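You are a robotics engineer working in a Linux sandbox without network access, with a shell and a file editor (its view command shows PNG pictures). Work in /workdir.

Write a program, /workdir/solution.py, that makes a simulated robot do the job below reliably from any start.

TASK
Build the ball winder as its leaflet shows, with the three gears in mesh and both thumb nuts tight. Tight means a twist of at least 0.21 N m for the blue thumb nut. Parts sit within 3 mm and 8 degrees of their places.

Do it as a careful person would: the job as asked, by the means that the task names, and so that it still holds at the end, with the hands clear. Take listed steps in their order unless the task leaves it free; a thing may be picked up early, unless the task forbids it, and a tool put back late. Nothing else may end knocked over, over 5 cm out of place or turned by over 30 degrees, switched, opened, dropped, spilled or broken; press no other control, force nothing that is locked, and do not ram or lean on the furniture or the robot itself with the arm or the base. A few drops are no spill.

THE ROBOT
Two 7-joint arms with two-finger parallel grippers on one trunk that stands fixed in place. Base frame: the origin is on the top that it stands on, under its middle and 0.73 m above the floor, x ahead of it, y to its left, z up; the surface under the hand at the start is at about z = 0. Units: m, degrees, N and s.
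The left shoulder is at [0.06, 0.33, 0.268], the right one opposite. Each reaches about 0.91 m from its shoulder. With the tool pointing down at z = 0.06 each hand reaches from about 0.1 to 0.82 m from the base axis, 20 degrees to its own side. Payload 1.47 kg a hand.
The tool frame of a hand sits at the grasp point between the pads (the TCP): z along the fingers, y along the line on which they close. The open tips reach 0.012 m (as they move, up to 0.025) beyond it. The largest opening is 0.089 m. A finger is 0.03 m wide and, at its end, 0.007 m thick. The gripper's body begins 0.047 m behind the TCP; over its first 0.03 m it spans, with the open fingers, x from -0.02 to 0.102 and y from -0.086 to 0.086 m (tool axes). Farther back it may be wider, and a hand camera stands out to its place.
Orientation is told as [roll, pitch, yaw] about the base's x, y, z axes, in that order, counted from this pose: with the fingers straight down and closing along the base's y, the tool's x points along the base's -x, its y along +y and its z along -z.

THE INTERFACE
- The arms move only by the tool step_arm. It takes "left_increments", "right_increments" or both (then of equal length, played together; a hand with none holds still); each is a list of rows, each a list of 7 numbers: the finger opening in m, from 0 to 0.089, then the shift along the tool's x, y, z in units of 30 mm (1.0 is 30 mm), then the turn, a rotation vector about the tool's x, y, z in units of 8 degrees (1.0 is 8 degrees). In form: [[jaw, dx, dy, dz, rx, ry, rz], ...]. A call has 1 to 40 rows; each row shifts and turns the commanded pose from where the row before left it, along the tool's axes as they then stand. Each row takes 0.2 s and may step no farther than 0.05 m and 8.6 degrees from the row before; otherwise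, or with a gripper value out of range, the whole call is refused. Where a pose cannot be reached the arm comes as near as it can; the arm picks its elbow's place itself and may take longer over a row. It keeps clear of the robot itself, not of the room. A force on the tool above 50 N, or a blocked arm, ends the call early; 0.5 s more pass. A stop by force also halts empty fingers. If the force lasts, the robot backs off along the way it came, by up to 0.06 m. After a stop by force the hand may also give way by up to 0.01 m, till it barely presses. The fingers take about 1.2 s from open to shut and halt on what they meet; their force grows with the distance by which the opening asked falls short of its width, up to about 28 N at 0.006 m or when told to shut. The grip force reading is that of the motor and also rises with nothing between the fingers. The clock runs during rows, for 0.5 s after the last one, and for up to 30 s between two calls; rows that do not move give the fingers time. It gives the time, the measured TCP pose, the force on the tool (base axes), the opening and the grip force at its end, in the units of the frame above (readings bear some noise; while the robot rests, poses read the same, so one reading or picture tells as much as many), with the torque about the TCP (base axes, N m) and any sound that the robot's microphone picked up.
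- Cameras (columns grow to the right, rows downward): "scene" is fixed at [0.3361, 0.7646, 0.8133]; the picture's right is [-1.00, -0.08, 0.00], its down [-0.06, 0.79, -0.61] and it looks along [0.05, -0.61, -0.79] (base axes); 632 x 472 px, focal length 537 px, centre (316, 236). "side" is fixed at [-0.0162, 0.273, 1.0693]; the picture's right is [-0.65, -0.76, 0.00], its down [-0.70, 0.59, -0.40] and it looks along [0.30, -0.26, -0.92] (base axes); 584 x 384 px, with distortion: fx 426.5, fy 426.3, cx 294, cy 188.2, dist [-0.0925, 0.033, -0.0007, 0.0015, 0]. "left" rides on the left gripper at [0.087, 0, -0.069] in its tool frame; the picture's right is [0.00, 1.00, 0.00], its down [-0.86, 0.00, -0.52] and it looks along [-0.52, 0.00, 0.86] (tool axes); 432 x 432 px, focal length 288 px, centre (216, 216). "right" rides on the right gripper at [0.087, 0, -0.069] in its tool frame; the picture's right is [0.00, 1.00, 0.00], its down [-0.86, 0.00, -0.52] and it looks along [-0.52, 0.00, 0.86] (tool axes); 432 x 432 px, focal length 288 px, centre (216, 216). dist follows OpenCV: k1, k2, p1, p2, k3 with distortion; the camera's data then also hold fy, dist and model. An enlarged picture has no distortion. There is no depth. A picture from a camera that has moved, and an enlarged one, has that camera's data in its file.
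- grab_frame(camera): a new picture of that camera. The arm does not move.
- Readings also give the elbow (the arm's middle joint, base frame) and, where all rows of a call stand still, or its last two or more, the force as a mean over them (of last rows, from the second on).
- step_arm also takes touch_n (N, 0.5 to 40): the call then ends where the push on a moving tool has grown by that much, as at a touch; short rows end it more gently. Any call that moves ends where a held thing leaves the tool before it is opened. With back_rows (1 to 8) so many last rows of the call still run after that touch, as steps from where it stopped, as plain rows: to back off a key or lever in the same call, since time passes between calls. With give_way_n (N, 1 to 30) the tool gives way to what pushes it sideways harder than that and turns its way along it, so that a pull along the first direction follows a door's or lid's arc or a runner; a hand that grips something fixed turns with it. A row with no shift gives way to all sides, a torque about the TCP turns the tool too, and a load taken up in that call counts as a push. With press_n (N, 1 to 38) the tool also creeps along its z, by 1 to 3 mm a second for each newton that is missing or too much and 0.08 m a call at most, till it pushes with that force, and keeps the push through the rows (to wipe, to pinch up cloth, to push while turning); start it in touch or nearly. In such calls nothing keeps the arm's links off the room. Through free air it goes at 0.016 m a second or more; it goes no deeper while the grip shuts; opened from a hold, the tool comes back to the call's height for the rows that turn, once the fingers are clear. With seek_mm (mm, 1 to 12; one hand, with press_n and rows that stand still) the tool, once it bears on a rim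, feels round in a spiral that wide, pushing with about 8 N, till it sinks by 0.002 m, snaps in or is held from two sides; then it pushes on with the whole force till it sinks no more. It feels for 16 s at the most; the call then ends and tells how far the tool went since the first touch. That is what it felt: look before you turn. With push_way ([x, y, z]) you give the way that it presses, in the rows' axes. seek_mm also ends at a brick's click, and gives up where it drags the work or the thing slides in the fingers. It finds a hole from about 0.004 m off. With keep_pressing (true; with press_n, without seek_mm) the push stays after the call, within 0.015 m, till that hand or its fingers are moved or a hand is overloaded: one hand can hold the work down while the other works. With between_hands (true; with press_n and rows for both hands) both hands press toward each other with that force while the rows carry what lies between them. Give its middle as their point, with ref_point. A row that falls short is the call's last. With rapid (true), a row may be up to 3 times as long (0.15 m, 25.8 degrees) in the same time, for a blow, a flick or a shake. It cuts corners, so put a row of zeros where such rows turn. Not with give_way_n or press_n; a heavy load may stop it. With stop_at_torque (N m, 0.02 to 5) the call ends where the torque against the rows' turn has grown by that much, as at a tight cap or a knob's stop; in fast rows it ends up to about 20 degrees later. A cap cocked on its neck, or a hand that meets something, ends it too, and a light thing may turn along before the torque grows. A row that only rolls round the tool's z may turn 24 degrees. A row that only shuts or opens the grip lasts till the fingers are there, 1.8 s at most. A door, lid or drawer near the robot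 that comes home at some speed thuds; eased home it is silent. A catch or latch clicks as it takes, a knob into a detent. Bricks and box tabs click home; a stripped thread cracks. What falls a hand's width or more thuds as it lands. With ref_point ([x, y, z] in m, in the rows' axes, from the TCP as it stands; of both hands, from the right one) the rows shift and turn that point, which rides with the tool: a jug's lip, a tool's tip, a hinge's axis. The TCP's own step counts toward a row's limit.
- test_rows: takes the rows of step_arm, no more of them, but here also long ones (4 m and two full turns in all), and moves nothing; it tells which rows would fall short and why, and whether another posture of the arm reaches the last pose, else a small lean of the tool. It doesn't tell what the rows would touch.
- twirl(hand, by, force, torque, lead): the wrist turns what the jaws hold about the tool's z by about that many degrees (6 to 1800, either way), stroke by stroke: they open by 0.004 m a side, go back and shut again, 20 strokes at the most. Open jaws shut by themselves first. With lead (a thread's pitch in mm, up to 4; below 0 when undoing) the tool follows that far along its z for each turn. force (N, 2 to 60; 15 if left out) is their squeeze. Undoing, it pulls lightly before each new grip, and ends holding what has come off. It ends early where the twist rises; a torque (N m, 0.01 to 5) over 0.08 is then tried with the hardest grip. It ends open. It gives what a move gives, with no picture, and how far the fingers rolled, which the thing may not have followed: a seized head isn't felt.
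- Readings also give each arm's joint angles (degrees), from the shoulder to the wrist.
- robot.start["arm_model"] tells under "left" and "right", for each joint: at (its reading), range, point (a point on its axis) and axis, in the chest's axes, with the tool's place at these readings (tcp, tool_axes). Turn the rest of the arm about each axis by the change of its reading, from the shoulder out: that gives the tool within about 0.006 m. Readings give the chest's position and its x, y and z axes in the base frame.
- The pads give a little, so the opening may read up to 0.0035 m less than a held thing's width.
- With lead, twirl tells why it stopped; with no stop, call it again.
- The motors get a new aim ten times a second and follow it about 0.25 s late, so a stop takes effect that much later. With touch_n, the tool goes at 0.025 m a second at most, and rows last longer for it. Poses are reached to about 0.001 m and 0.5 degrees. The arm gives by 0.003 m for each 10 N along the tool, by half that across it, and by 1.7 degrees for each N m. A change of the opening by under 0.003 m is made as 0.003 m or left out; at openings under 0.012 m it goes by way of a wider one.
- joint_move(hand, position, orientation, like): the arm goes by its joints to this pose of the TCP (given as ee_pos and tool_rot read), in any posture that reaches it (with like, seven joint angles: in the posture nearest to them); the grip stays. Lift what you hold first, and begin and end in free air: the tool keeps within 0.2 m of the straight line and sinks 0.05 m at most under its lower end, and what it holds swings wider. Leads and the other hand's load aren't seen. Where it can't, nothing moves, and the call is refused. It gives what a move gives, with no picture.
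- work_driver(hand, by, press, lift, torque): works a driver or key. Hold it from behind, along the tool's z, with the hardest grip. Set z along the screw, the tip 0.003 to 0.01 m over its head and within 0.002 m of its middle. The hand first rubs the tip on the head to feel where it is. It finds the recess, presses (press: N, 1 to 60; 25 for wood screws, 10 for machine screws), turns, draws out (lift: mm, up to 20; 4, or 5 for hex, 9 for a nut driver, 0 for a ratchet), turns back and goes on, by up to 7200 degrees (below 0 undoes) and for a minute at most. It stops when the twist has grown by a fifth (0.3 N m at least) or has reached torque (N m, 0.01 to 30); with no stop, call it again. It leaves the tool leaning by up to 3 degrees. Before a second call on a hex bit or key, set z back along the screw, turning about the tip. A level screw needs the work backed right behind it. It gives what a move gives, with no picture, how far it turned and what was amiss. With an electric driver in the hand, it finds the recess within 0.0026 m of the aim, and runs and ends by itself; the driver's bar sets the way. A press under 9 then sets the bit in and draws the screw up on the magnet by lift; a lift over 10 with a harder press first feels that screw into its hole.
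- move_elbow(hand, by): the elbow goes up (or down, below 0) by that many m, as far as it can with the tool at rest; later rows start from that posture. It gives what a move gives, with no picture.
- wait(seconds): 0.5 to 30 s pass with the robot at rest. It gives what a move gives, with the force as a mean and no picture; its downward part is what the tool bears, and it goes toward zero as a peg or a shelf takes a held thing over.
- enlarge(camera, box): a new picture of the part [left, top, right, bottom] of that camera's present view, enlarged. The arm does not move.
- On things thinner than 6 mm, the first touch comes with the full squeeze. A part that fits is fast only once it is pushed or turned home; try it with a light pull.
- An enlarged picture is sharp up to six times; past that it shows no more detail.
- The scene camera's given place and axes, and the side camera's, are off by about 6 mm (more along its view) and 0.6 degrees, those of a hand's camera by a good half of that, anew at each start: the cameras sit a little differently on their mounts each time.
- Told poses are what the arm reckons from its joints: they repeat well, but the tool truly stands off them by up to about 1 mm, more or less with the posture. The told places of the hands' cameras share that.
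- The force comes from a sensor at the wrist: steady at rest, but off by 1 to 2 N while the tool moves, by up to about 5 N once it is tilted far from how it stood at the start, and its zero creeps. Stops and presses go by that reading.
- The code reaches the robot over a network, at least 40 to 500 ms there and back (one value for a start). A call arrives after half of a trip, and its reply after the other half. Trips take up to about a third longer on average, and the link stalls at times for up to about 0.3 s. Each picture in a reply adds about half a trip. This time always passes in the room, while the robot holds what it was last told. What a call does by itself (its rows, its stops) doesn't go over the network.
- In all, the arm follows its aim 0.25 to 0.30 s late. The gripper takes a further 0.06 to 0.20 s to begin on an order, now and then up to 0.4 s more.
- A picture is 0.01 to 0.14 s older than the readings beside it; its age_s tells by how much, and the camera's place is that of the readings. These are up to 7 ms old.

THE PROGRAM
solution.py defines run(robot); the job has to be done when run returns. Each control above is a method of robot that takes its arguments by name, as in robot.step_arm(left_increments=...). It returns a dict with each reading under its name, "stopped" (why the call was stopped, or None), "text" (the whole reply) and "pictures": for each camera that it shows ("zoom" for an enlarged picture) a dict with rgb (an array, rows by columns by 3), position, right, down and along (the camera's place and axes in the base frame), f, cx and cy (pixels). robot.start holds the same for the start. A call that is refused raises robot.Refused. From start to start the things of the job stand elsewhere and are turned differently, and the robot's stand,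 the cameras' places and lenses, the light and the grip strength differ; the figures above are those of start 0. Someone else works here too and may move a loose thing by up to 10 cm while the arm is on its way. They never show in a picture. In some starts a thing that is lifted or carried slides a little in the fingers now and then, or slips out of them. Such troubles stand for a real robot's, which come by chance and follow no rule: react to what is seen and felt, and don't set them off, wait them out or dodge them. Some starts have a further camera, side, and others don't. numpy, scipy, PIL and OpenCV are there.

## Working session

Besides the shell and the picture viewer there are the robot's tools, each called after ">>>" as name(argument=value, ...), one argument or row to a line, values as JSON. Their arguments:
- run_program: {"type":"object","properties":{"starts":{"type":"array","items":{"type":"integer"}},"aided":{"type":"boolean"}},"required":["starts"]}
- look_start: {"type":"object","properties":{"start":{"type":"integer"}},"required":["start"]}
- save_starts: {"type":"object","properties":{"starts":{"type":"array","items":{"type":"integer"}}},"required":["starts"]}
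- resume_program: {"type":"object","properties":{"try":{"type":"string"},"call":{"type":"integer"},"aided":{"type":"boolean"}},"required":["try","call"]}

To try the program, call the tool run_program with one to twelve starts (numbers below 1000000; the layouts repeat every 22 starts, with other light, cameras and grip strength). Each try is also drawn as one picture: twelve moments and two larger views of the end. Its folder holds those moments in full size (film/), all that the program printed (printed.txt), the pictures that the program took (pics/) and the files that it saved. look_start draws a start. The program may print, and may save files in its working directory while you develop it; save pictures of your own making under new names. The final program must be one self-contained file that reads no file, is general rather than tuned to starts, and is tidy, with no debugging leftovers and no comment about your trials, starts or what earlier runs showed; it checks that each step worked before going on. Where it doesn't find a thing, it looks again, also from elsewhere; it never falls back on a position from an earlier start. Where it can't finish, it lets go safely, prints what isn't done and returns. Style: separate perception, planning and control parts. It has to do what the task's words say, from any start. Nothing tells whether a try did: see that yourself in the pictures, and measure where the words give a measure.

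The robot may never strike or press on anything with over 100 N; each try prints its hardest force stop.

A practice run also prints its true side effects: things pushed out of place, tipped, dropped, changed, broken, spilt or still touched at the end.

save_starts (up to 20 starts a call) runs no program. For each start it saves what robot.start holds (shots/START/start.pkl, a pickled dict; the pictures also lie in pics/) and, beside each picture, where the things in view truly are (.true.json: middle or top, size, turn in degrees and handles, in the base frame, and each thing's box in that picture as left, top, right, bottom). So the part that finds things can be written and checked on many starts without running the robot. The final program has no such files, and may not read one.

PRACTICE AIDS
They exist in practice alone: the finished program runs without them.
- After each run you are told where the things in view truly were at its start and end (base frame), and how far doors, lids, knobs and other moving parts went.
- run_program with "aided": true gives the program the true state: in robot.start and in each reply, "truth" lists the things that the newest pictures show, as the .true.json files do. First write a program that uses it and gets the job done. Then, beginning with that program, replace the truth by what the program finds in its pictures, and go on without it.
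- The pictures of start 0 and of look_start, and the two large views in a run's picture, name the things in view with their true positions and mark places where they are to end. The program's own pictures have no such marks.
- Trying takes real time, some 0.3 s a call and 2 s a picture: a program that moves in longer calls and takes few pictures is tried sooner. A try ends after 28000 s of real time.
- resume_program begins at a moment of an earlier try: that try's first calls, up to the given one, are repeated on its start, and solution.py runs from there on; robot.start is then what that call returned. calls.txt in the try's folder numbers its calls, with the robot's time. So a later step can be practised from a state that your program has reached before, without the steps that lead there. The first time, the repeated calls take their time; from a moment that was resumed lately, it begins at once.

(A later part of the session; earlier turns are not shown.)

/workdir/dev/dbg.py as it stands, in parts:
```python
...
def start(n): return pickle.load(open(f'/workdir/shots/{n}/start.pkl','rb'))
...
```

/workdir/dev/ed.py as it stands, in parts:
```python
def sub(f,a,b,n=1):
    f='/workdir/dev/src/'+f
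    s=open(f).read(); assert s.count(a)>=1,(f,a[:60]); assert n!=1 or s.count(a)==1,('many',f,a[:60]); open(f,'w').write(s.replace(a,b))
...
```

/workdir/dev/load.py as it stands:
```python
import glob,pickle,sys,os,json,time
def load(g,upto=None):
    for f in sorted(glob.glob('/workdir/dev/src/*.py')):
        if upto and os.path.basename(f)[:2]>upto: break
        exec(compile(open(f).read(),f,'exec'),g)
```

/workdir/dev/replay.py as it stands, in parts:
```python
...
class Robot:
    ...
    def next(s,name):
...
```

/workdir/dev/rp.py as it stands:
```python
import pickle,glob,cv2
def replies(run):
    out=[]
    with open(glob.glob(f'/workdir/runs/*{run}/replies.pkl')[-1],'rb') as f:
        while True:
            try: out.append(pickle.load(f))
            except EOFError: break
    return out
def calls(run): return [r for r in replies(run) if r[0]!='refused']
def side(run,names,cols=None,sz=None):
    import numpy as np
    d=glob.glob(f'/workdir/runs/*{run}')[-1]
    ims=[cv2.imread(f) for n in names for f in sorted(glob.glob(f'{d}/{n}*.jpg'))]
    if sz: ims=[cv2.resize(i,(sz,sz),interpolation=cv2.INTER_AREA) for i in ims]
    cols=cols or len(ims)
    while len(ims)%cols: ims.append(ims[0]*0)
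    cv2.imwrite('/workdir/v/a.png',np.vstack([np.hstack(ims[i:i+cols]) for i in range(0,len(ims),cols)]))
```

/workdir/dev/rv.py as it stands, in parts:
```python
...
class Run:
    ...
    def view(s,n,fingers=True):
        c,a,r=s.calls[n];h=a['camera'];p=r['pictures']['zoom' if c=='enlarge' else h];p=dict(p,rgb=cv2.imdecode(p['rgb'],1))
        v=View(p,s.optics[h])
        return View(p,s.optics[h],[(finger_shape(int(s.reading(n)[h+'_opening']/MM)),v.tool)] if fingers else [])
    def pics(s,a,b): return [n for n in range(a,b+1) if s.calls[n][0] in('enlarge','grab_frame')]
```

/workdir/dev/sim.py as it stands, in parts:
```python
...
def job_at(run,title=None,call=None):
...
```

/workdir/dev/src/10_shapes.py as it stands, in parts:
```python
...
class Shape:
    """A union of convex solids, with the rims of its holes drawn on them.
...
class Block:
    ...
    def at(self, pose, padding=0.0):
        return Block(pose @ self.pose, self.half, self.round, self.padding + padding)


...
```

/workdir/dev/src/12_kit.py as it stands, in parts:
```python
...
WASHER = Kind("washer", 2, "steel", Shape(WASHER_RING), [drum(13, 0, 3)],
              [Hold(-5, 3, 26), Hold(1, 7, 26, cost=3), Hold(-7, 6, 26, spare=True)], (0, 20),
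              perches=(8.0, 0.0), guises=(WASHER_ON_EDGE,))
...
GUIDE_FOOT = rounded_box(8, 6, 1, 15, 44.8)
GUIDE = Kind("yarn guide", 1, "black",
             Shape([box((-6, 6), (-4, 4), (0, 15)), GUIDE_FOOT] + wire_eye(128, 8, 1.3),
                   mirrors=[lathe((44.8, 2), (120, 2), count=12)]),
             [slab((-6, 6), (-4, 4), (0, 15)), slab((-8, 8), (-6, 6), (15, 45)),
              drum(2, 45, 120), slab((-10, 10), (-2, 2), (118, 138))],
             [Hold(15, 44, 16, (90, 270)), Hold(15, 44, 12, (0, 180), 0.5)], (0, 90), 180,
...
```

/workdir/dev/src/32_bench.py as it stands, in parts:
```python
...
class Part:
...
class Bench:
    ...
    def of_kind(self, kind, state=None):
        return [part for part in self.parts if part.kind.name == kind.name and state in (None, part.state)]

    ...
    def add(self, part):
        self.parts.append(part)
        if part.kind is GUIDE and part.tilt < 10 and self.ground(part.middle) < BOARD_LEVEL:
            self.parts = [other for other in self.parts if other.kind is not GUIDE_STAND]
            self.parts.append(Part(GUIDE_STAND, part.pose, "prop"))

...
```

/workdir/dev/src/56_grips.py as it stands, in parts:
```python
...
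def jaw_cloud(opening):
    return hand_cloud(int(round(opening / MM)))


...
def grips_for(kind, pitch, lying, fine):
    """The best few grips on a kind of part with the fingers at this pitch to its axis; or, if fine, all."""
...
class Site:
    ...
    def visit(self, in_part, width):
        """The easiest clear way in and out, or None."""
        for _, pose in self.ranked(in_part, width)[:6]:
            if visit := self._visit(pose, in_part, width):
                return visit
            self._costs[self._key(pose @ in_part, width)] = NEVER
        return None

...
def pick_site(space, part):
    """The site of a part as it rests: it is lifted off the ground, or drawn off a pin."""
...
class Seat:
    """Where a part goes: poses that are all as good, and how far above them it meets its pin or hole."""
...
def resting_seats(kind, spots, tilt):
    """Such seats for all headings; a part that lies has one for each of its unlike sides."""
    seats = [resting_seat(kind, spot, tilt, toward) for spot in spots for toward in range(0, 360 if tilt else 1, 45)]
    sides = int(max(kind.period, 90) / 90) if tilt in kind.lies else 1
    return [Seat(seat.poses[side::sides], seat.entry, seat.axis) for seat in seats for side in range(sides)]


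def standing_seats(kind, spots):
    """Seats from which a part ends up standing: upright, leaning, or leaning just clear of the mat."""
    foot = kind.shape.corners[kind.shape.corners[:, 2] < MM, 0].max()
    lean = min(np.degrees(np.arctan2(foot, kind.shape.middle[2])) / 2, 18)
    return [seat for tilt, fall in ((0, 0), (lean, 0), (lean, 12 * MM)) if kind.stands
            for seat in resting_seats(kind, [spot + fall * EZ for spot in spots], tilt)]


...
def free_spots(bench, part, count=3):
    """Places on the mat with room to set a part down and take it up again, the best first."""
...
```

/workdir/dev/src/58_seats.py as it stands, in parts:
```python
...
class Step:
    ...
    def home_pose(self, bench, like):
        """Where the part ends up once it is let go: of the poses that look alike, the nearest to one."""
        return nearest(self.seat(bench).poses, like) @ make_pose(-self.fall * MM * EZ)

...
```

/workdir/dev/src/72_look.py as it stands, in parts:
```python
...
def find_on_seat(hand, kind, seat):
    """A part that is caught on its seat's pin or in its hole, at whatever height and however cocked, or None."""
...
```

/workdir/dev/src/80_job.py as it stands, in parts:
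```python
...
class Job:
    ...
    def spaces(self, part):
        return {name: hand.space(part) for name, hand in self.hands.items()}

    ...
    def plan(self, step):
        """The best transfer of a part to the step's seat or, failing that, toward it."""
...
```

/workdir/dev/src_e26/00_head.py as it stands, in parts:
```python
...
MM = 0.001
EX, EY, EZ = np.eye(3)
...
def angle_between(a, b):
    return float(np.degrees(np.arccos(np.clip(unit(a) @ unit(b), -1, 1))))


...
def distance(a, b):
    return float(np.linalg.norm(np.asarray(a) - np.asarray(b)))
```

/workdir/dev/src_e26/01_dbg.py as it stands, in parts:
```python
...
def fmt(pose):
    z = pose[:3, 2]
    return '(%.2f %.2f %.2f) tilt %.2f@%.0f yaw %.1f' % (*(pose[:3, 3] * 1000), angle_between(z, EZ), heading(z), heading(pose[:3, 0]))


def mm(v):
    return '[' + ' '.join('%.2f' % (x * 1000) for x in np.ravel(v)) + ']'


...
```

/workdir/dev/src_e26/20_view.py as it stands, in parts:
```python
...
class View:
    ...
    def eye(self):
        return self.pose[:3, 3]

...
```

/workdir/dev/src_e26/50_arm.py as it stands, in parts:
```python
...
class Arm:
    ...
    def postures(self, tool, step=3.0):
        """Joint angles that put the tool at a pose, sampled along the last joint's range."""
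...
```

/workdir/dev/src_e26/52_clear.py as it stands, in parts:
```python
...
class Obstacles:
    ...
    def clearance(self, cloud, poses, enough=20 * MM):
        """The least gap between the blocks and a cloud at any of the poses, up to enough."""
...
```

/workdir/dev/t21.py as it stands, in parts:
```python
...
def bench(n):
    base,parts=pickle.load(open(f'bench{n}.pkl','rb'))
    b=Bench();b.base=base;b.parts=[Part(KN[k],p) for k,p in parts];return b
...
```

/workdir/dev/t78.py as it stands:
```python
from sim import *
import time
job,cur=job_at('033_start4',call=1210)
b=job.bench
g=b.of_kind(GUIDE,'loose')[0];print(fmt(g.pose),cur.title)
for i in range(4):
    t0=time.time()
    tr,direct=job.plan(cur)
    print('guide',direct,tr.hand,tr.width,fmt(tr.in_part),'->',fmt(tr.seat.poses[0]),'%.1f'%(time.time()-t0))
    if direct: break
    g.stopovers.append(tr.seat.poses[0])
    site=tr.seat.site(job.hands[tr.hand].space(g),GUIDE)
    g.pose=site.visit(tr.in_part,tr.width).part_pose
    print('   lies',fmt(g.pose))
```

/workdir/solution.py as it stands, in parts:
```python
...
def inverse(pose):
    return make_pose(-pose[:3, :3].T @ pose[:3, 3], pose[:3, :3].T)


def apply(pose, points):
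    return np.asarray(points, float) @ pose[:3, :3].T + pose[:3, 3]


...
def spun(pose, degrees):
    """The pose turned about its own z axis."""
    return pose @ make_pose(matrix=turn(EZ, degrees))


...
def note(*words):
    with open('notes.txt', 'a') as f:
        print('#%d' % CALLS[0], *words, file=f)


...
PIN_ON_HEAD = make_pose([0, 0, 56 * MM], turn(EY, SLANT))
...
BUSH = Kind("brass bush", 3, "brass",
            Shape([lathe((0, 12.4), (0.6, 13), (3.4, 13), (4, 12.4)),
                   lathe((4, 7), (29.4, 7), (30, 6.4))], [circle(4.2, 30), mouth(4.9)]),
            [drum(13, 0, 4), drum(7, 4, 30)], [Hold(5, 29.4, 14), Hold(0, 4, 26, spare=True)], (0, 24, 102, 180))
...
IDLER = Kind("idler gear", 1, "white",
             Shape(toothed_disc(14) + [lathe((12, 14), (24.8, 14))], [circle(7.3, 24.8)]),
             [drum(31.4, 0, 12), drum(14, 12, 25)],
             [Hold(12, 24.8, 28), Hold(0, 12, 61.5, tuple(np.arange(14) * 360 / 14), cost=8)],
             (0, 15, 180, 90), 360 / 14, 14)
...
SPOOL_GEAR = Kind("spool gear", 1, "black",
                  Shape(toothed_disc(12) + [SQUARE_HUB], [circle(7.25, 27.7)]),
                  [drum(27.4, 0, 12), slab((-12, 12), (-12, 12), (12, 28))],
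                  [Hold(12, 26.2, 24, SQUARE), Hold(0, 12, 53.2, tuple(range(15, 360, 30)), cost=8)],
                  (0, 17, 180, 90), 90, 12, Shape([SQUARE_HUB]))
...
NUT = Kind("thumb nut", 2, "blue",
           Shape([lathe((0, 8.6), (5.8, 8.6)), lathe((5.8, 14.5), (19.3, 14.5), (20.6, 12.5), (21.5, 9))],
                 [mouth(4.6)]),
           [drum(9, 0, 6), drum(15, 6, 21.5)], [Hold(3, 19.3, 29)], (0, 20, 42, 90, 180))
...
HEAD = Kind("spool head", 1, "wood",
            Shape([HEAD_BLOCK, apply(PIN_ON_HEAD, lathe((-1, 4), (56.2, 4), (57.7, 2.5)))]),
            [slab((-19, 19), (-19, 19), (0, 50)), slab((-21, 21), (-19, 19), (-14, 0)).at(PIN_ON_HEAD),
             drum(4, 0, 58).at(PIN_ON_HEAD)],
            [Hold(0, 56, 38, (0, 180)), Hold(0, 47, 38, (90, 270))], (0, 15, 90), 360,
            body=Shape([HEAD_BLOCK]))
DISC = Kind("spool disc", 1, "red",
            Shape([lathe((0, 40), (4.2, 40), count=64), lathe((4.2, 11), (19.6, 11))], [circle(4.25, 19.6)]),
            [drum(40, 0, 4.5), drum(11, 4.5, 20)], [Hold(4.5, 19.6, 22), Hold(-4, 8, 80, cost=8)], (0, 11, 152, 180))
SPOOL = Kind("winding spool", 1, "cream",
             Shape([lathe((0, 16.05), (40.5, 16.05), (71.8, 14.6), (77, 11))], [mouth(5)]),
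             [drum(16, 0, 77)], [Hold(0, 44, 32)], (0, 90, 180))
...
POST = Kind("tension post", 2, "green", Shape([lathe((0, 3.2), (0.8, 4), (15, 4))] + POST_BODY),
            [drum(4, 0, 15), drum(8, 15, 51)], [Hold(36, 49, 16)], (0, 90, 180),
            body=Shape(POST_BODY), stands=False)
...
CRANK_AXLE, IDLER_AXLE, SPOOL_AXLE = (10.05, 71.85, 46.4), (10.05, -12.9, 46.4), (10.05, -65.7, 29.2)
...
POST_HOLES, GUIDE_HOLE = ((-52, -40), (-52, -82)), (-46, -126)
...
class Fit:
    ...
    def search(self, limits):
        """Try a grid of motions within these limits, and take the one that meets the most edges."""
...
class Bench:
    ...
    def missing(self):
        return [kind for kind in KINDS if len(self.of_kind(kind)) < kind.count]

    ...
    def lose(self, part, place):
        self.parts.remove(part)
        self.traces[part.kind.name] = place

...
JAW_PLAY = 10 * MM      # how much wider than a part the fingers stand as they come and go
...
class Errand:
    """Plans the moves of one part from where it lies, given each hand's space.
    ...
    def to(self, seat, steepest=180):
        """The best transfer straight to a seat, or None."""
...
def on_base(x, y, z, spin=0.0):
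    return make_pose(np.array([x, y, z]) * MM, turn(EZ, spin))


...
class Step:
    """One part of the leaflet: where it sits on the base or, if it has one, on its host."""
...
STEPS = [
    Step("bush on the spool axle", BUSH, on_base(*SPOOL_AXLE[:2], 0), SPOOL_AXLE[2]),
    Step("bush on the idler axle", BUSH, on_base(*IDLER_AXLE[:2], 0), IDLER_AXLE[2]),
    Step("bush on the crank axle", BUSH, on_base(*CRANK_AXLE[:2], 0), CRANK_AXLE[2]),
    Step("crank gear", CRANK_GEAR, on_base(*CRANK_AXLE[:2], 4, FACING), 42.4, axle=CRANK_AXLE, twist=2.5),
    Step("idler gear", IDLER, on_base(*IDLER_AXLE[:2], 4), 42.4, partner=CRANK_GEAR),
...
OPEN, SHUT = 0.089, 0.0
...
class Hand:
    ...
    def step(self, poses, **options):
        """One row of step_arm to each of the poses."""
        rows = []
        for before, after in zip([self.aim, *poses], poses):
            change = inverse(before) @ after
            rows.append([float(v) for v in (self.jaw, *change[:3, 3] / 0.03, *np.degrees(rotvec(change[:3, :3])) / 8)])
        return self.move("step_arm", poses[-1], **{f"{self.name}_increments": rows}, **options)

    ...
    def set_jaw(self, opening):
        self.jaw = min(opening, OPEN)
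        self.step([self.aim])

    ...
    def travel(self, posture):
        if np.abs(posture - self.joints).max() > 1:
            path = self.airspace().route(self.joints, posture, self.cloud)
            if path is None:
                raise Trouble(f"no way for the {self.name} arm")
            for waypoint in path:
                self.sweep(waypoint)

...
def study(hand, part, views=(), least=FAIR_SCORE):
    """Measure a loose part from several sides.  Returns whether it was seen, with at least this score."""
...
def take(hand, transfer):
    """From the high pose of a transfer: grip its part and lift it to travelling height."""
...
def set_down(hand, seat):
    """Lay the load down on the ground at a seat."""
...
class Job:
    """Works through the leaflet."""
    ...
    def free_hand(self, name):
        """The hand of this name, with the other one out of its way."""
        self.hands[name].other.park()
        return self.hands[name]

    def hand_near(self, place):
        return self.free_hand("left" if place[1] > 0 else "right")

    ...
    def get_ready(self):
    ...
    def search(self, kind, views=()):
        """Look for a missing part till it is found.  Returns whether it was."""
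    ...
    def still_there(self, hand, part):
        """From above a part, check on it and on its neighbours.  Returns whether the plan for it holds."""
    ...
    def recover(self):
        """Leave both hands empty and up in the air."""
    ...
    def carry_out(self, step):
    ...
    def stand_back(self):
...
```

```bash
cd /workdir/dev; cat > t80.py <<'EOF'
from sim import *
import time
job,cur=job_at('033_start4',call=1210)
b=job.bench
g=b.of_kind(GUIDE,'loose')[0]
seat=cur.seat(b);spaces=job.spaces(g)
spots=free_spots(b,g);print(spots)
site=seat.site(spaces['right'],GUIDE)
good=[(grip,az) for grip in grips_for(GUIDE,-30,True,False) for az in grip.azimuths if grip.width>0.014 and site.visit(grip.at(az),grip.width)]
print(len(good))
for spot in spots:
  for s in resting_seats(GUIDE,[spot],90):
    pose=s.poses[0]
    if abs(pose[2,0])>0.5: continue
    pick=pick_site(spaces['right'],Part(GUIDE,pose));sp=spaces['right']
    out=[]
    for grip,az in good:
        tool=pick.poses[0]@grip.at(az)
        if angle_between(tool[:3,2],-EZ)>66: continue
        cl=min(sp.obstacles.clearance(jaw_cloud(o),tool,20*MM) for o in (0.015,0.026))
        out.append('%.1f/%d/%s'%(cl/MM,len(sp.postures(tool,step=5)[0]),'V' if pick.visit(grip.at(az),grip.width) else '-'))
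    print(fmt(pose),out)
EOF
python3 t80.py
```

```text
[array([ 0.38, -0.42,  0.01]), array([ 0.44, -0.34,  0.01]), array([0.36, 0.24, 0.01])]
18
(315.93 -420.10 15.30) tilt 90.00@0 yaw 90.00 ['-11.5/35/-', '-11.5/34/-', '-11.5/34/-', '-18.8/31/-', '-18.8/31/-', '-19.5/31/-', '-19.5/31/-', '-20.0/31/-', '-20.0/31/-']
(336.03 -468.65 15.30) tilt 90.00@45 yaw 135.00 ['-11.5/25/-', '-11.5/25/-', '-11.5/25/-', '-18.8/25/-', '-18.8/25/-', '-19.5/25/-', '-19.5/25/-', '-20.0/25/-', '-20.0/25/-']
(384.58 -488.75 15.30) tilt 90.00@90 yaw 180.00 ['-11.5/0/-', '-11.5/0/-', '-11.5/0/-', '-18.8/0/-', '-18.8/0/-', '-19.5/0/-', '-19.5/0/-', '-20.0/0/-', '-20.0/0/-']
(433.12 -468.65 15.30) tilt 90.00@135 yaw -135.00 ['-11.5/0/-', '-11.5/0/-', '-11.5/0/-', '-18.8/0/-', '-18.8/0/-', '-19.5/0/-', '-19.5/0/-', '-20.0/0/-', '-20.0/0/-']
(453.23 -420.10 15.30) tilt 90.00@180 yaw -90.00 ['-11.5/0/-', '-11.5/0/-', '-11.5/0/-', '-18.8/4/-', '-18.8/0/-', '-19.5/8/-', '-19.5/0/-', '-20.0/10/-', '-20.0/4/-']
(433.12 -371.56 15.30) tilt 90.00@-135 yaw -45.00 ['-11.5/28/-', '-11.5/26/-', '-11.5/28/-', '-18.8/26/-', '-18.8/26/-', '-19.5/26/-', '-19.5/26/-', '-20.0/26/-', '-20.0/26/-']
(384.58 -351.45 15.30) tilt 90.00@-90 yaw -0.00 ['-11.5/0/-', '-11.5/0/-', '-11.5/0/-', '-18.8/0/-', '-18.8/0/-', '-19.5/0/-', '-19.5/0/-', '-20.0/0/-', '-20.0/0/-']
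(336.03 -371.56 15.30) tilt 90.00@-45 yaw 45.00 ['-11.5/22/-', '-11.5/21/-', '-11.5/19/-', '-18.8/17/-', '-18.8/17/-', '-19.5/17/-', '-19.5/15/-', '-20.0/17/-', '-20.0/15/-']
(375.86 -340.05 15.30) tilt 90.00@0 yaw 90.00 ['-11.5/32/-', '-11.5/32/-', '-11.5/30/-', '-18.8/30/-', '-18.8/30/-', '-19.5/30/-', '-19.5/30/-', '-20.0/30/-', '-20.0/28/-']
(395.97 -388.60 15.30) tilt 90.00@45 yaw 135.00 ['-11.5/0/-', '-11.5/0/-', '-11.5/0/-', '-18.8/0/-', '-18.8/0/-', '-19.5/0/-', '-19.5/0/-', '-20.0/0/-', '-20.0/0/-']
(444.51 -408.70 15.30) tilt 90.00@90 yaw 180.00 ['-11.5/16/-', '-11.5/16/-', '-11.5/16/-', '-18.8/12/-', '-18.8/14/-', '-19.6/12/-', '-19.6/14/-', '-20.0/12/-', '-20.0/12/-']
(493.05 -388.60 15.30) tilt 90.00@135 yaw -135.00 ['-11.6/0/-', '-11.6/0/-', '-11.5/0/-', '-18.8/0/-', '-18.8/0/-', '-19.6/0/-', '-19.6/0/-', '-20.0/0/-', '-20.0/0/-']
(513.16 -340.05 15.30) tilt 90.00@180 yaw -90.00 ['-11.6/0/-', '-11.6/0/-', '-11.5/0/-', '-18.8/0/-', '-18.8/0/-', '-19.6/4/-', '-19.6/0/-', '-20.0/6/-', '-20.0/0/-']
(493.05 -291.51 15.30) tilt 90.00@-135 yaw -45.00 ['-11.6/22/-', '-11.5/22/-', '-11.5/22/-', '-18.8/21/-', '-18.8/19/-', '-19.6/21/-', '-19.6/19/-', '-20.0/19/-', '-20.0/19/-']
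(444.51 -271.40 15.30) tilt 90.00@-90 yaw -0.00 ['-11.5/24/-', '-11.5/23/-', '-11.5/21/-', '-18.8/20/-', '-18.8/20/-', '-19.6/20/-', '-19.6/20/-', '-20.0/20/-', '-20.0/20/-']
(395.97 -291.51 15.30) tilt 90.00@-45 yaw 45.00 ['-11.5/15/-', '-11.5/15/-', '-11.5/15/-', '-18.8/15/-', '-18.8/15/-', '-19.5/15/-', '-19.5/15/-', '-20.0/15/-', '-20.0/15/-']
(295.39 239.88 15.30) tilt 90.00@0 yaw 90.00 ['-11.4/0/-', '-11.4/0/-', '-11.4/0/-', '-18.7/0/-', '-18.7/0/-', '-19.4/0/-', '-19.4/0/-', '-20.0/0/-', '-20.0/0/-']
(315.49 191.34 15.30) tilt 90.00@45 yaw 135.00 ['-11.4/0/-', '-11.4/0/-', '-11.4/0/-', '-18.7/0/-', '-18.7/0/-', '-19.4/0/-', '-19.4/0/-', '-20.0/0/-', '-20.0/0/-']
(364.04 171.23 15.30) tilt 90.00@90 yaw 180.00 ['-11.4/0/-', '-11.4/0/-', '-11.4/0/-', '-18.7/0/-', '-18.7/0/-', '-19.5/0/-', '-19.5/0/-', '-20.0/0/-', '-20.0/0/-']
(412.58 191.34 15.30) tilt 90.00@135 yaw -135.00 ['-11.4/0/-', '-11.4/0/-', '-11.4/0/-', '-18.7/0/-', '-18.7/0/-', '-19.5/0/-', '-19.5/0/-', '-20.0/0/-', '-20.0/0/-']
(432.69 239.88 15.30) tilt 90.00@180 yaw -90.00 ['-11.4/4/-', '-11.4/4/-', '-11.4/4/-', '-18.7/4/-', '-18.7/4/-', '-19.5/4/-', '-19.5/4/-', '-20.0/4/-', '-20.0/4/-']
(412.58 288.42 15.30) tilt 90.00@-135 yaw -45.00 ['-11.4/37/-', '-11.4/39/-', '-11.4/39/-', '-18.7/24/-', '-18.7/24/-', '-19.5/24/-', '-19.5/24/-', '-20.0/23/-', '-20.0/23/-']
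(364.04 308.53 15.30) tilt 90.00@-90 yaw -0.00 ['-11.4/0/-', '-11.4/0/-', '-11.4/0/-', '-18.7/0/-', '-18.7/0/-', '-19.5/0/-', '-19.5/0/-', '-20.0/0/-', '-20.0/0/-']
(315.49 288.42 15.30) tilt 90.00@-45 yaw 45.00 ['-11.4/21/-', '-11.4/20/-', '-11.4/20/-', '-18.7/20/-', '-18.7/20/-', '-19.4/19/-', '-19.4/20/-', '-20.0/19/-', '-20.0/19/-']
```

```bash
cd /workdir/dev; grep -n "perches\|\.stands" src/*.py; cat ed.py; cat > t81.py <<'EOF'
from sim import *
import time
job,cur=job_at('033_start59',call=478)
b=job.bench;R=rv.Run('033_start59')
print(cur.title,R.pics(478,530),[R.calls[n][0] for n in R.pics(478,530)])
for n in R.pics(478,492): cv2.imwrite(f'/tmp/p{n}.png',R.view(n).rgb[...,::-1])
ims=[cv2.resize(R.view(n).rgb[...,::-1],(432,432)) for n in R.pics(478,530)[:8]]
while len(ims)%4: ims.append(ims[0]*0)
cv2.imwrite('m.png',np.vstack([np.hstack(ims[i:i+4]) for i in range(0,len(ims),4)]))
EOF
python3 t81.py
```

```text
src/12_kit.py:53:    perches: tuple = (0.0,)     # heights in mm above the ground at which it may be kept
src/12_kit.py:99:              perches=(8.0, 0.0), guises=(WASHER_ON_EDGE,))
src/12_kit.py:128:             body=Shape([GUIDE_FOOT]), perches=(2.0, 0.0), stands=False)
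src/30_find.py:35:                                                    np.array(kind.perches) * MM)))
src/32_bench.py:40:        self.perches = []       # what parts stood on before they were taken
src/32_bench.py:59:        return ([block.at(self.base) for block in GROUND_BLOCKS + ROOM_BLOCKS + BASE_BLOCKS] + self.perches
src/56_grips.py:253:    return [seat for tilt, fall in ((0, 0), (lean, 0), (lean, 12 * MM)) if kind.stands
src/56_grips.py:352:        footings = [spot for spot in spots if kind.stands and leads_on(resting_seat(kind, spot, 0).poses[0])]
src/72_look.py:73:    levels = np.add.outer(grounds, np.array(kind.perches if kind.stands else kind.perches[:1]) * MM).ravel()
src/74_handle.py:49:        hand.bench.perches.append(slab((-9, 9), (-9, 9), (-8, 0)).at(part.pose))
def sub(f,a,b,n=1):
    f='/workdir/dev/src/'+f
    s=open(f).read(); assert s.count(a)>=1,(f,a[:60]); assert n!=1 or s.count(a)==1,('many',f,a[:60]); open(f,'w').write(s.replace(a,b))
def between(f,a,b,new):
    f='/workdir/dev/src/'+f
    s=open(f).read(); i=s.index(a); j=s.index(b,i) if b else len(s); open(f,'w').write(s[:i]+new+s[j:])
washer on the idler axle [486, 489, 492, 496, 500, 503, 507, 511, 518, 519, 522, 528] ['enlarge', 'enlarge', 'grab_frame', 'grab_frame', 'grab_frame', 'enlarge', 'enlarge', 'enlarge', 'grab_frame', 'enlarge', 'enlarge', 'enlarge']
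```

View /workdir/dev/m.png

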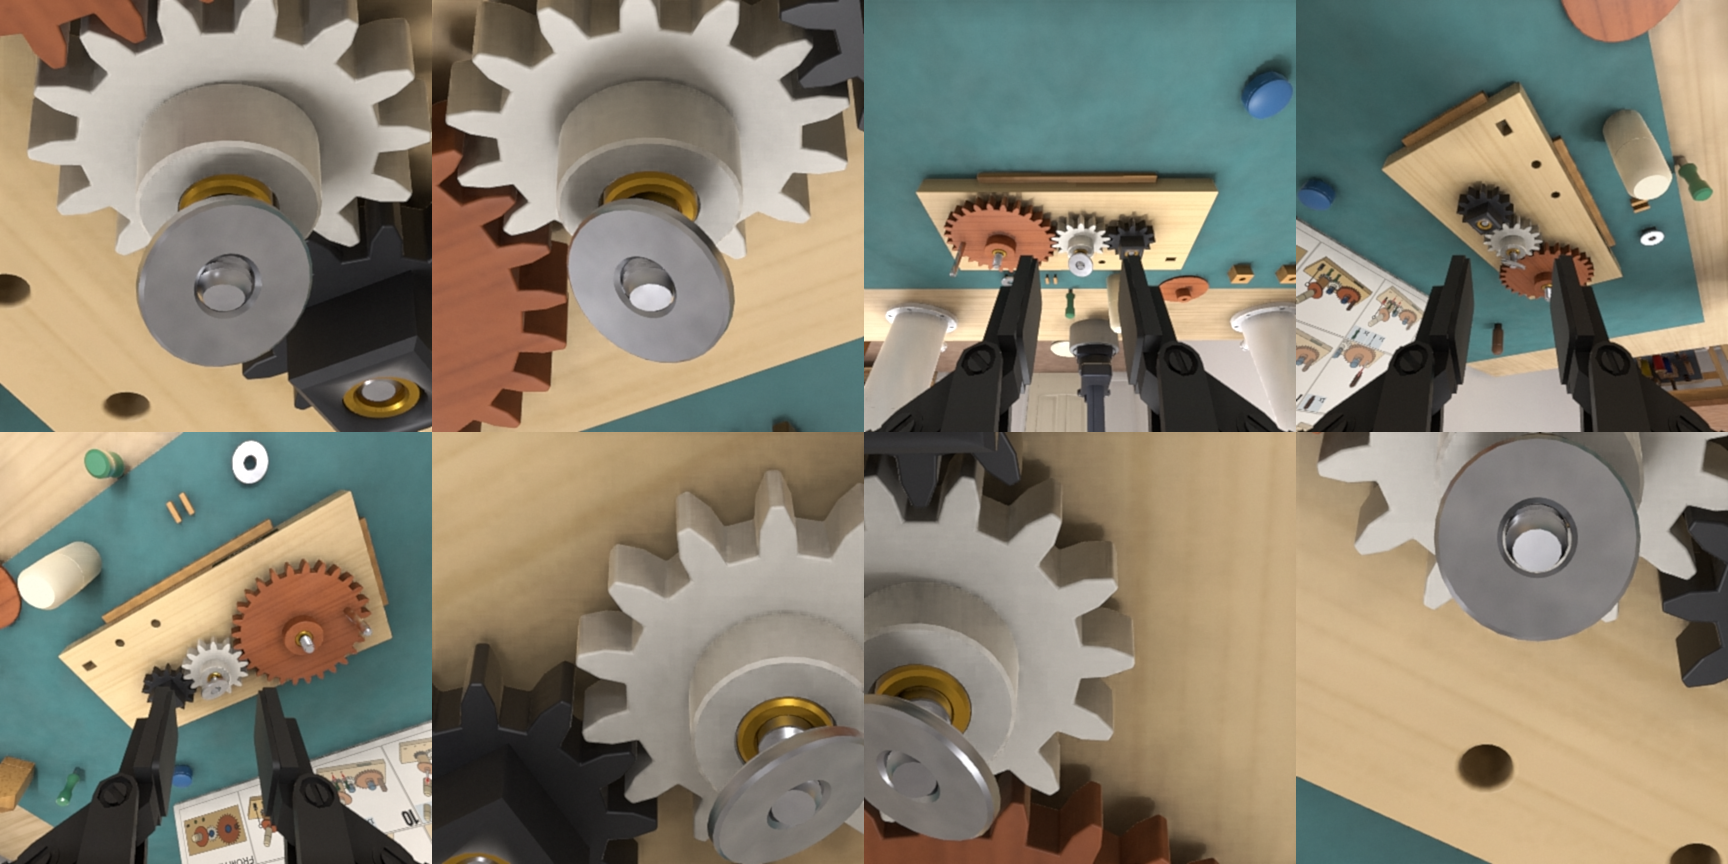

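```bash
cd /workdir/dev; cat > t82.py <<'EOF'
from sim import *
import time
job,cur=job_at('033_start59',call=478)
b=job.bench;R=rv.Run('033_start59')
w=b.of_kind(WASHER,'loose');print([fmt(p.pose) for p in w])
b.parts.remove(min(w,key=lambda p:distance(p.pose[:2,3],[0.225,0.070])))
for ids in ([486,489,511],[486,489,503],[489,507,511]):
    def look_around(*a,**k): return [R.view(n) for n in ids]
    home=cur.home_pose(b,np.eye(4))
    t0=time.time()
    p=find_on_seat(job.hands['right'],WASHER,Seat([home],cur.entry*MM,home[:3,2]))
    print(p and fmt(p.pose),time.time()-t0)
if p:
    b.add(p)
    tr,direct=job.plan(cur)
    print(direct,tr.hand,fmt(tr.part.pose),fmt(tr.in_part),mm(tr.pick.lift))
EOF
python3 t82.py
```

```text
['(225.12 69.78 17.18) tilt 0.00@0 yaw 0.00', '(225.20 130.21 17.49) tilt 0.05@-28 yaw 0.00']
    try_travel no way for the right arm
    try_travel no way for the right arm
    try_travel no way for the right arm
    try_travel no way for the right arm
    try_travel no way for the right arm
    try_travel no way for the right arm
    try_travel no way for the right arm
    try_travel no way for the right arm
    try_travel no way for the right arm
    on seat washer score 0.00 support 0.00 (-0.00 0.00 0.00) tilt 24.00@-90 yaw 0.04
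None 1.3658771514892578
    try_travel no way for the right arm
    try_travel no way for the right arm
    try_travel no way for the right arm
    try_travel no way for the right arm
    try_travel no way for the right arm
    try_travel no way for the right arm
    try_travel no way for the right arm
    try_travel no way for the right arm
    try_travel no way for the right arm
    on seat washer score 0.00 support 0.00 (-0.00 0.00 0.00) tilt 24.00@-90 yaw 0.04
None 1.155489206314087
    try_travel no way for the right arm
    try_travel no way for the right arm
    try_travel no way for the right arm
    try_travel no way for the right arm
    try_travel no way for the right arm
    try_travel no way for the right arm
    try_travel no way for the right arm
    try_travel no way for the right arm
    try_travel no way for the right arm
    on seat washer score 0.00 support 0.00 (-0.00 0.00 0.00) tilt 24.00@-90 yaw 0.04
None 1.2173528671264648
```

```bash
cd /workdir/dev; sed -i "s/    def look_around(\*a,\*\*k): return \(.*\)/    find_on_seat.__globals__['look_around']=lambda *a,**k: \1/" t82.py; python3 t82.py
```

```text
['(225.12 69.78 17.18) tilt 0.00@0 yaw 0.00', '(225.20 130.21 17.49) tilt 0.05@-28 yaw 0.00']
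    on seat washer score 0.60 support 0.78 (0.18 -1.14 13.49) tilt 31.64@28 yaw -4.46
(355.33 26.00 72.31) tilt 31.68@28 yaw -4.55 5.020918369293213
    on seat washer score 0.56 support 0.75 (0.33 -0.98 13.78) tilt 31.39@28 yaw -4.27
(355.48 26.16 72.59) tilt 31.44@28 yaw -4.37 4.050062417984009
    on seat washer score 0.59 support 0.78 (0.06 -1.19 13.58) tilt 31.39@28 yaw 0.34
(355.20 25.96 72.40) tilt 31.43@28 yaw 0.26 3.928453207015991
True right (355.20 25.96 72.40) tilt 31.43@28 yaw 0.26 (0.00 0.00 21.44) tilt 180.00@0 yaw 180.00 [0.00 0.00 30.00]
```

```bash
cd /workdir/dev; sed -n 1,140p src/30_find.py
```

```text
GOOD_SCORE, FAIR_SCORE = 0.45, 0.3


@dataclass
class Sighting:
    """A pose that explains some pictures, and how well it does, from 0 to 1."""
    pose: np.ndarray
    score: float
    support: float = 0.0        # the share of its edges that the pictures show


def resting_turns(kind, tilt):
    """Orientations in which the part may lie with its axis tilted this much."""
    headings = (0,) if tilt in (0, 180) else range(0, 360, 18 if tilt > 30 else 45)
    if kind.teeth:
        spins = np.linspace(0, 360 / kind.teeth, 6 if tilt == 0 else 3 if tilt < 30 else 1, endpoint=False)
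    else:
        spins = np.arange(0, max(kind.period, 1), 15 if tilt < 30 else 90)
    return [turn(EZ, h) @ turn(EY, tilt) @ turn(EZ, spin - h * (tilt < 30))
            for h in headings for spin in spins]


class SilhouetteSearch:
    """Slides a part's silhouette over the patches of its colour round a place in several views."""
    CELL = 1.2 * MM

    def __init__(self, kind, place, radius, views, screens, ground):
        self.shape, self.body, self.place, self.ground = kind.shape, kind.body, place, ground
        self.half = int(1.4 * kind.body.reach / self.CELL)
        self.slack = int((1.3 * radius + 0.02 + 0.6 * kind.body.reach) / self.CELL)
        steps = np.arange(-radius, radius + MM, 1.5 * MM)
        self.grid = np.array(list(itertools.product(place[0] + steps, place[1] + steps,
                                                    np.array(kind.perches) * MM)))
        self.patches = [self._patch(view, kind.colour, screens) for view in views]

    def _patch(self, view, colour, screens):
        zoom = 1 / (view.scale(self.place) * self.CELL)
        evidence = (view.likeness(colour) - 0.5) * view.free(screens, self.ground(self.place))
        evidence = cv2.GaussianBlur(evidence, (0, 0), 0.4 / zoom)
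        side = 2 * (self.half + self.slack) + 1
        corner = side // 2 - zoom * view.project(self.place)
        return view, zoom, cv2.warpAffine(evidence, np.column_stack([zoom * np.eye(2), corner]), (side, side))

    def best_pose(self, matrix):
        """The best resting pose with this orientation, and its evidence."""
        corners = (self.body.corners - self.body.middle) @ matrix.T
        feet = (self.shape.corners - self.body.middle) @ matrix.T
        feet = feet[feet[:, 2] < feet[:, 2].min() + BOARD_LEVEL]
        feet = feet[::len(feet) // 60 + 1]
        heights = (self.ground(self.grid[:, None] + feet) - feet[:, 2]).max(1)
        middles = self.grid + heights[:, None] * EZ
        reference = np.append(self.place[:2], np.median(heights))
        total = np.zeros(len(middles))
        for view, zoom, patch in self.patches:
            pixels = (view.project(reference + corners) - view.project(reference)) * zoom + self.half
            stamp = np.zeros((2 * self.half + 1,) * 2, np.uint8)
            for solid in np.split(pixels, np.cumsum([len(s) for s in self.body.solids[:-1]])):
                paint_hull(stamp, solid)
            sums = cv2.matchTemplate(patch, stamp.astype(np.float32), cv2.TM_CCORR)
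            at = (view.project(middles) - view.project(self.place)) * zoom + self.slack
            at = np.clip(at.round().astype(int), 0, 2 * self.slack)
            total += sums[at[:, 1], at[:, 0]]
        best = total.argmax()
        return make_pose(middles[best] - matrix @ self.body.middle, matrix), total[best]


def edge_support(shape, pose, views, screens):
    return Fit(shape, pose, views, spread(1, 1, 1, 1), screens).refine(0.5).support


def hole_evidence(shape, pose, views, screens):
    """From -1 to 1: how well the views show the holes that they ought to."""
    met = []
    for view in views:
        edges = expected_edges(view, shape, pose, screens_before(view, shape, pose, screens))
        if shape.on_rim[edges.index].any():
            confidence = find_edges(view, edges, max(2.0, 0.8 * MM * view.scale(pose[:3, 3])))[1]
            met += list(confidence[shape.on_rim[edges.index]])
    return (2 * sum(met) - len(met)) / (len(met) + 20)


def colour_share(kind, pose, views, screens):
    """How much of the part's silhouette has its colour, and how much of a band around it."""
    inside, around, ground = [], [], apply(pose, kind.body.corners)[:, 2].min()
    for view in views:
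        free, likeness = view.free(screens, ground), view.likeness(kind.colour)
        covered = view.mask(screens_before(view, kind.shape, pose, screens), 1.5 * MM, ground + 5 * MM)
        body = view.mask([(kind.body, pose)])
        near, far = (view.mask([(kind.shape, pose)], grow) for grow in (1.5 * MM, 5 * MM))
        inside.append(likeness[body & ~covered])
        around.append(likeness[far & ~near & free])
    return tuple(float(np.concatenate(shares + [[0]]).mean()) for shares in (inside, around))


def settle(kind, pose, views, screens, doubt, reach=3.0):
    """Fit a part to the views from a guess that is good to about reach mm, and rate the result."""
    doubt = doubt if kind.period else np.append(doubt[:5], 1e-6)
    coarse, fine = ([r for r in reaches if r <= reach] for reaches in ((5, 4, 3, 2.5, 2), (1, 1, 0.7, 0.5)))
    fit = Fit(kind.shape, pose, views, doubt, screens)
    fit.refine(*coarse, colour=kind.colour, body=kind.body)
    fit.search(np.minimum(2 * doubt, spread(1.5, 1.5, 0, 0))).refine(*fine)
    lying = abs(pose[2, 2]) < 0.5
    for slide in (0, 5, -5, 10, -10)[:5 if lying else 1] if coarse else ():
        if fit.support < 0.55:
            guess = pose @ make_pose(slide * MM * EZ)
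            plain = Fit(kind.shape, guess, views, doubt, screens).refine(*coarse, *fine)
            fit = max(fit, plain, key=lambda f: f.support)
    inside, around = colour_share(kind, fit.pose, views, screens)
    return Sighting(fit.pose, float(np.sqrt(fit.support) * max(inside - around, 0)), fit.support)


def turned_to_marker(kind, pose, views, screens):
    """A gear turned by whole teeth to where the views speak most for its marker, or least against it."""
    def evidence(teeth):
        fit = Fit(kind.marker, spun(pose, pitch * teeth), views, spread(1, 1, 1, 1), screens).refine(0.5)
        return (fit.support - 0.35) * fit.seen - 3 * MM * min(abs(teeth), 3)

    pitch = 360 / kind.teeth
    count = round(kind.period / pitch)
    return spun(pose, pitch * max(np.arange(count) - count // 2, key=evidence))


def settle_turned(kind, pose, views, screens, doubt, reach):
    """Fit a part as settle does; a gear may also have been turned by any angle."""
    found = settle(kind, pose, views, screens, doubt, reach)
    for quarter in (1, -1, 2) if kind.teeth else ():
        if found.support < 0.6:
            other = settle(kind, spun(pose, quarter * 90 / kind.teeth), views, screens, doubt, reach)
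            found = max(found, other, key=lambda sighting: sighting.support)
    if kind.marker and found.score > 0:
        pose = turned_to_marker(kind, found.pose, views, screens)
        found = settle(kind, pose, views, screens, spread(1, 1, 2, 2), 0.7)
    return found


def views_of(place, views, most=4):
    """The views that show a place best, none of them hidden there."""
    def off_centre(view):
```

```bash
cd /workdir/dev; cat > e28.py <<'EOF'
from ed import *
sub('12_kit.py',"body=Shape([GUIDE_FOOT]), perches=(2.0, 0.0), stands=False)","body=Shape([GUIDE_FOOT]), perches=(2.0, 0.0))")
sub('72_look.py','''    levels = np.add.outer(grounds, np.array(kind.perches if kind.stands else kind.perches[:1]) * MM).ravel()
    level = min(levels, key=lambda z: abs(z - pose[2, 3]))
    if angle_between(pose[:3, 2], EZ) > 6 or abs(level - pose[2, 3]) > 2.5 * MM:
        return None
''','''    levels = np.add.outer(np.array(kind.perches) * MM, grounds).ravel()
    level = next((z for z in levels if abs(z - pose[2, 3]) <= 2.5 * MM), None)
    if level is None or angle_between(pose[:3, 2], EZ) > 6:
        return None
''')
sub('56_grips.py','''    """Seats from which a part ends up standing: upright, leaning, or leaning just clear of the mat."""
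''','''    """Seats from which a part ends up standing: upright or, if it is squat, leaning on the mat or just clear of it."""
''')
sub('56_grips.py','''    return [seat for tilt, fall in ((0, 0), (lean, 0), (lean, 12 * MM)) if kind.stands
''','''    return [seat for tilt, fall in ((0, 0), (lean, 0), (lean, 12 * MM)) if kind.stands and (lean > 4 or not tilt)
''')
EOF
python3 e28.py; python3 build.py; timeout 560 python3 t78.py 2>&1 | tail -40
```

```text
(374.45 -341.27 12.83) tilt 88.69@0 yaw 90.00 yarn guide
guide False right 0.016 (0.00 24.01 45.46) tilt 135.00@-90 yaw -90.00 -> (384.58 -420.10 9.30) tilt 0.00@0 yaw 0.00 18.6
   lies (384.58 -420.10 9.30) tilt 0.00@0 yaw -60.00
guide True right 0.012 (8.41 0.00 46.00) tilt 150.00@180 yaw 180.00 -> (298.40 -186.17 13.73) tilt 0.04@174 yaw 90.05 3.0
```

```bash
cd /workdir/dev; cat build.py; cat > x_flip.py <<'EOF'
# dev only: turns parts over on purpose, to practise getting them upright again
_set_in = set_in
def set_in(hand, step):
    if step.title.startswith('practice'):
        set_down(hand, Seat(step.seat(hand.bench).poses, 15 * MM, EZ))
    else:
        _set_in(hand, step)

def upset(job, kind, tilts):
    for _ in range(3):
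        try:
            if kind in job.bench.missing(): job.search(kind)
            part = job.bench.of_kind(kind, 'loose')[0]
            e = Errand(job.spaces(part), part)
            spots = free_spots(job.bench, part)
            tr = next(filter(None, (e.to(s) for tilt in tilts for s in resting_seats(kind, [p + 0.012 * EZ for p in spots[:2]], tilt))), None)
            if tr is None:
                note('INJECT no way to upset', kind.name); return None
            hand = job.free_hand(tr.hand)
            hand.travel(tr.pick.posture); hand.set_jaw(tr.width + JAW_PLAY)
            if not job.still_there(hand, part): continue
            take(hand, tr); set_down(hand, tr.seat)
            note('INJECT upset', kind.name, fmt(part.pose))
            job.bench.lose(part, part.middle); job.search(kind)
            return job.bench.parts[-1]
        except Trouble as t:
            note('TROUBLE in upset', t); job.recover()

def run(robot):
    job = Job(robot); b = job.bench
    job.get_ready()
    rng = np.random.default_rng(int(abs(sum(robot.start['left_joint angles'])) * 10))
    for kind in [NUT, DISC] + [[IDLER], [SPOOL_GEAR], [BUSH], [SPOOL]][rng.integers(4)]:
        try:
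            part = upset(job, kind, (130, 120, 110))
            if part is None: continue
            note('INJECT now', part.kind.name, fmt(part.pose))
            for other in b.of_kind(kind, 'loose'):
                if other is not part: other.state = 'prop'
            spot = apply(inverse(b.base), free_spots(b, part)[1]) / MM
            job.carry_out(Step('practice ' + kind.name, kind, on_base(spot[0], spot[1], spot[2]), 15))
            part = b.of_kind(kind, 'loose')[0]
            study(job.hand_near(part.middle), part)
            note('INJECT end', kind.name, fmt(part.pose))
        except Exception as t:
            import traceback; note('CRASH', traceback.format_exc()); job.recover()
    head = spun(b.base @ on_base(*SPOOL_AXLE[:2], 20.2), -90)
    for kind, pose in ((HEAD, head), (DISC, head @ PIN_ON_HEAD), (SPOOL, head @ PIN_ON_HEAD @ on_base(0, 0, 19.6)),
                       (POST, b.base @ on_base(*POST_HOLES[0], -15)), (POST, b.base @ on_base(*POST_HOLES[1], -15))):
        b.perches += [block.at(pose) for block in kind.blocks]
    try:
        part = b.of_kind(GUIDE, 'loose')[0]
        tr, _ = job.plan(STEPS[-1]); hand = job.free_hand(tr.hand)
        hand.travel(tr.pick.posture); hand.set_jaw(tr.width + JAW_PLAY)
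        job.still_there(hand, part); take(hand, tr)
        note('INJECT drop', fmt(hand.held))
        hand.jaw = hand.load.width + 12 * MM; hand.step([hand.aim]); hand.set_jaw(SHUT)
    except Trouble as t:
        note('TROUBLE', t); job.recover()
    try:
        job.carry_out(STEPS[-1])
        print('guide in')
    except Exception as t:
        import traceback; note('CRASH', traceback.format_exc())
    job.stand_back()
EOF
python3 build.py x_flip.py; tail -5 ../solution.py
```

```text
import glob,sys,os,re
final='--final' in sys.argv
files=[f for f in sorted(glob.glob('/workdir/dev/src/*.py')) if not (final and 'dbg' in f)]
s=''.join(open(f).read() for f in files)
if final: s=''.join(l for l in s.splitlines(True) if not l.rstrip().endswith('#DBG'))
for extra in sys.argv[1:]:
    if extra!='--final': s+='\n\n'+open(extra).read()
compile(s,'solution.py','exec')
open('/workdir/solution.py','w').write(s)
        job.carry_out(STEPS[-1])
        print('guide in')
    except Exception as t:
        import traceback; note('CRASH', traceback.format_exc())
    job.stand_back()
```

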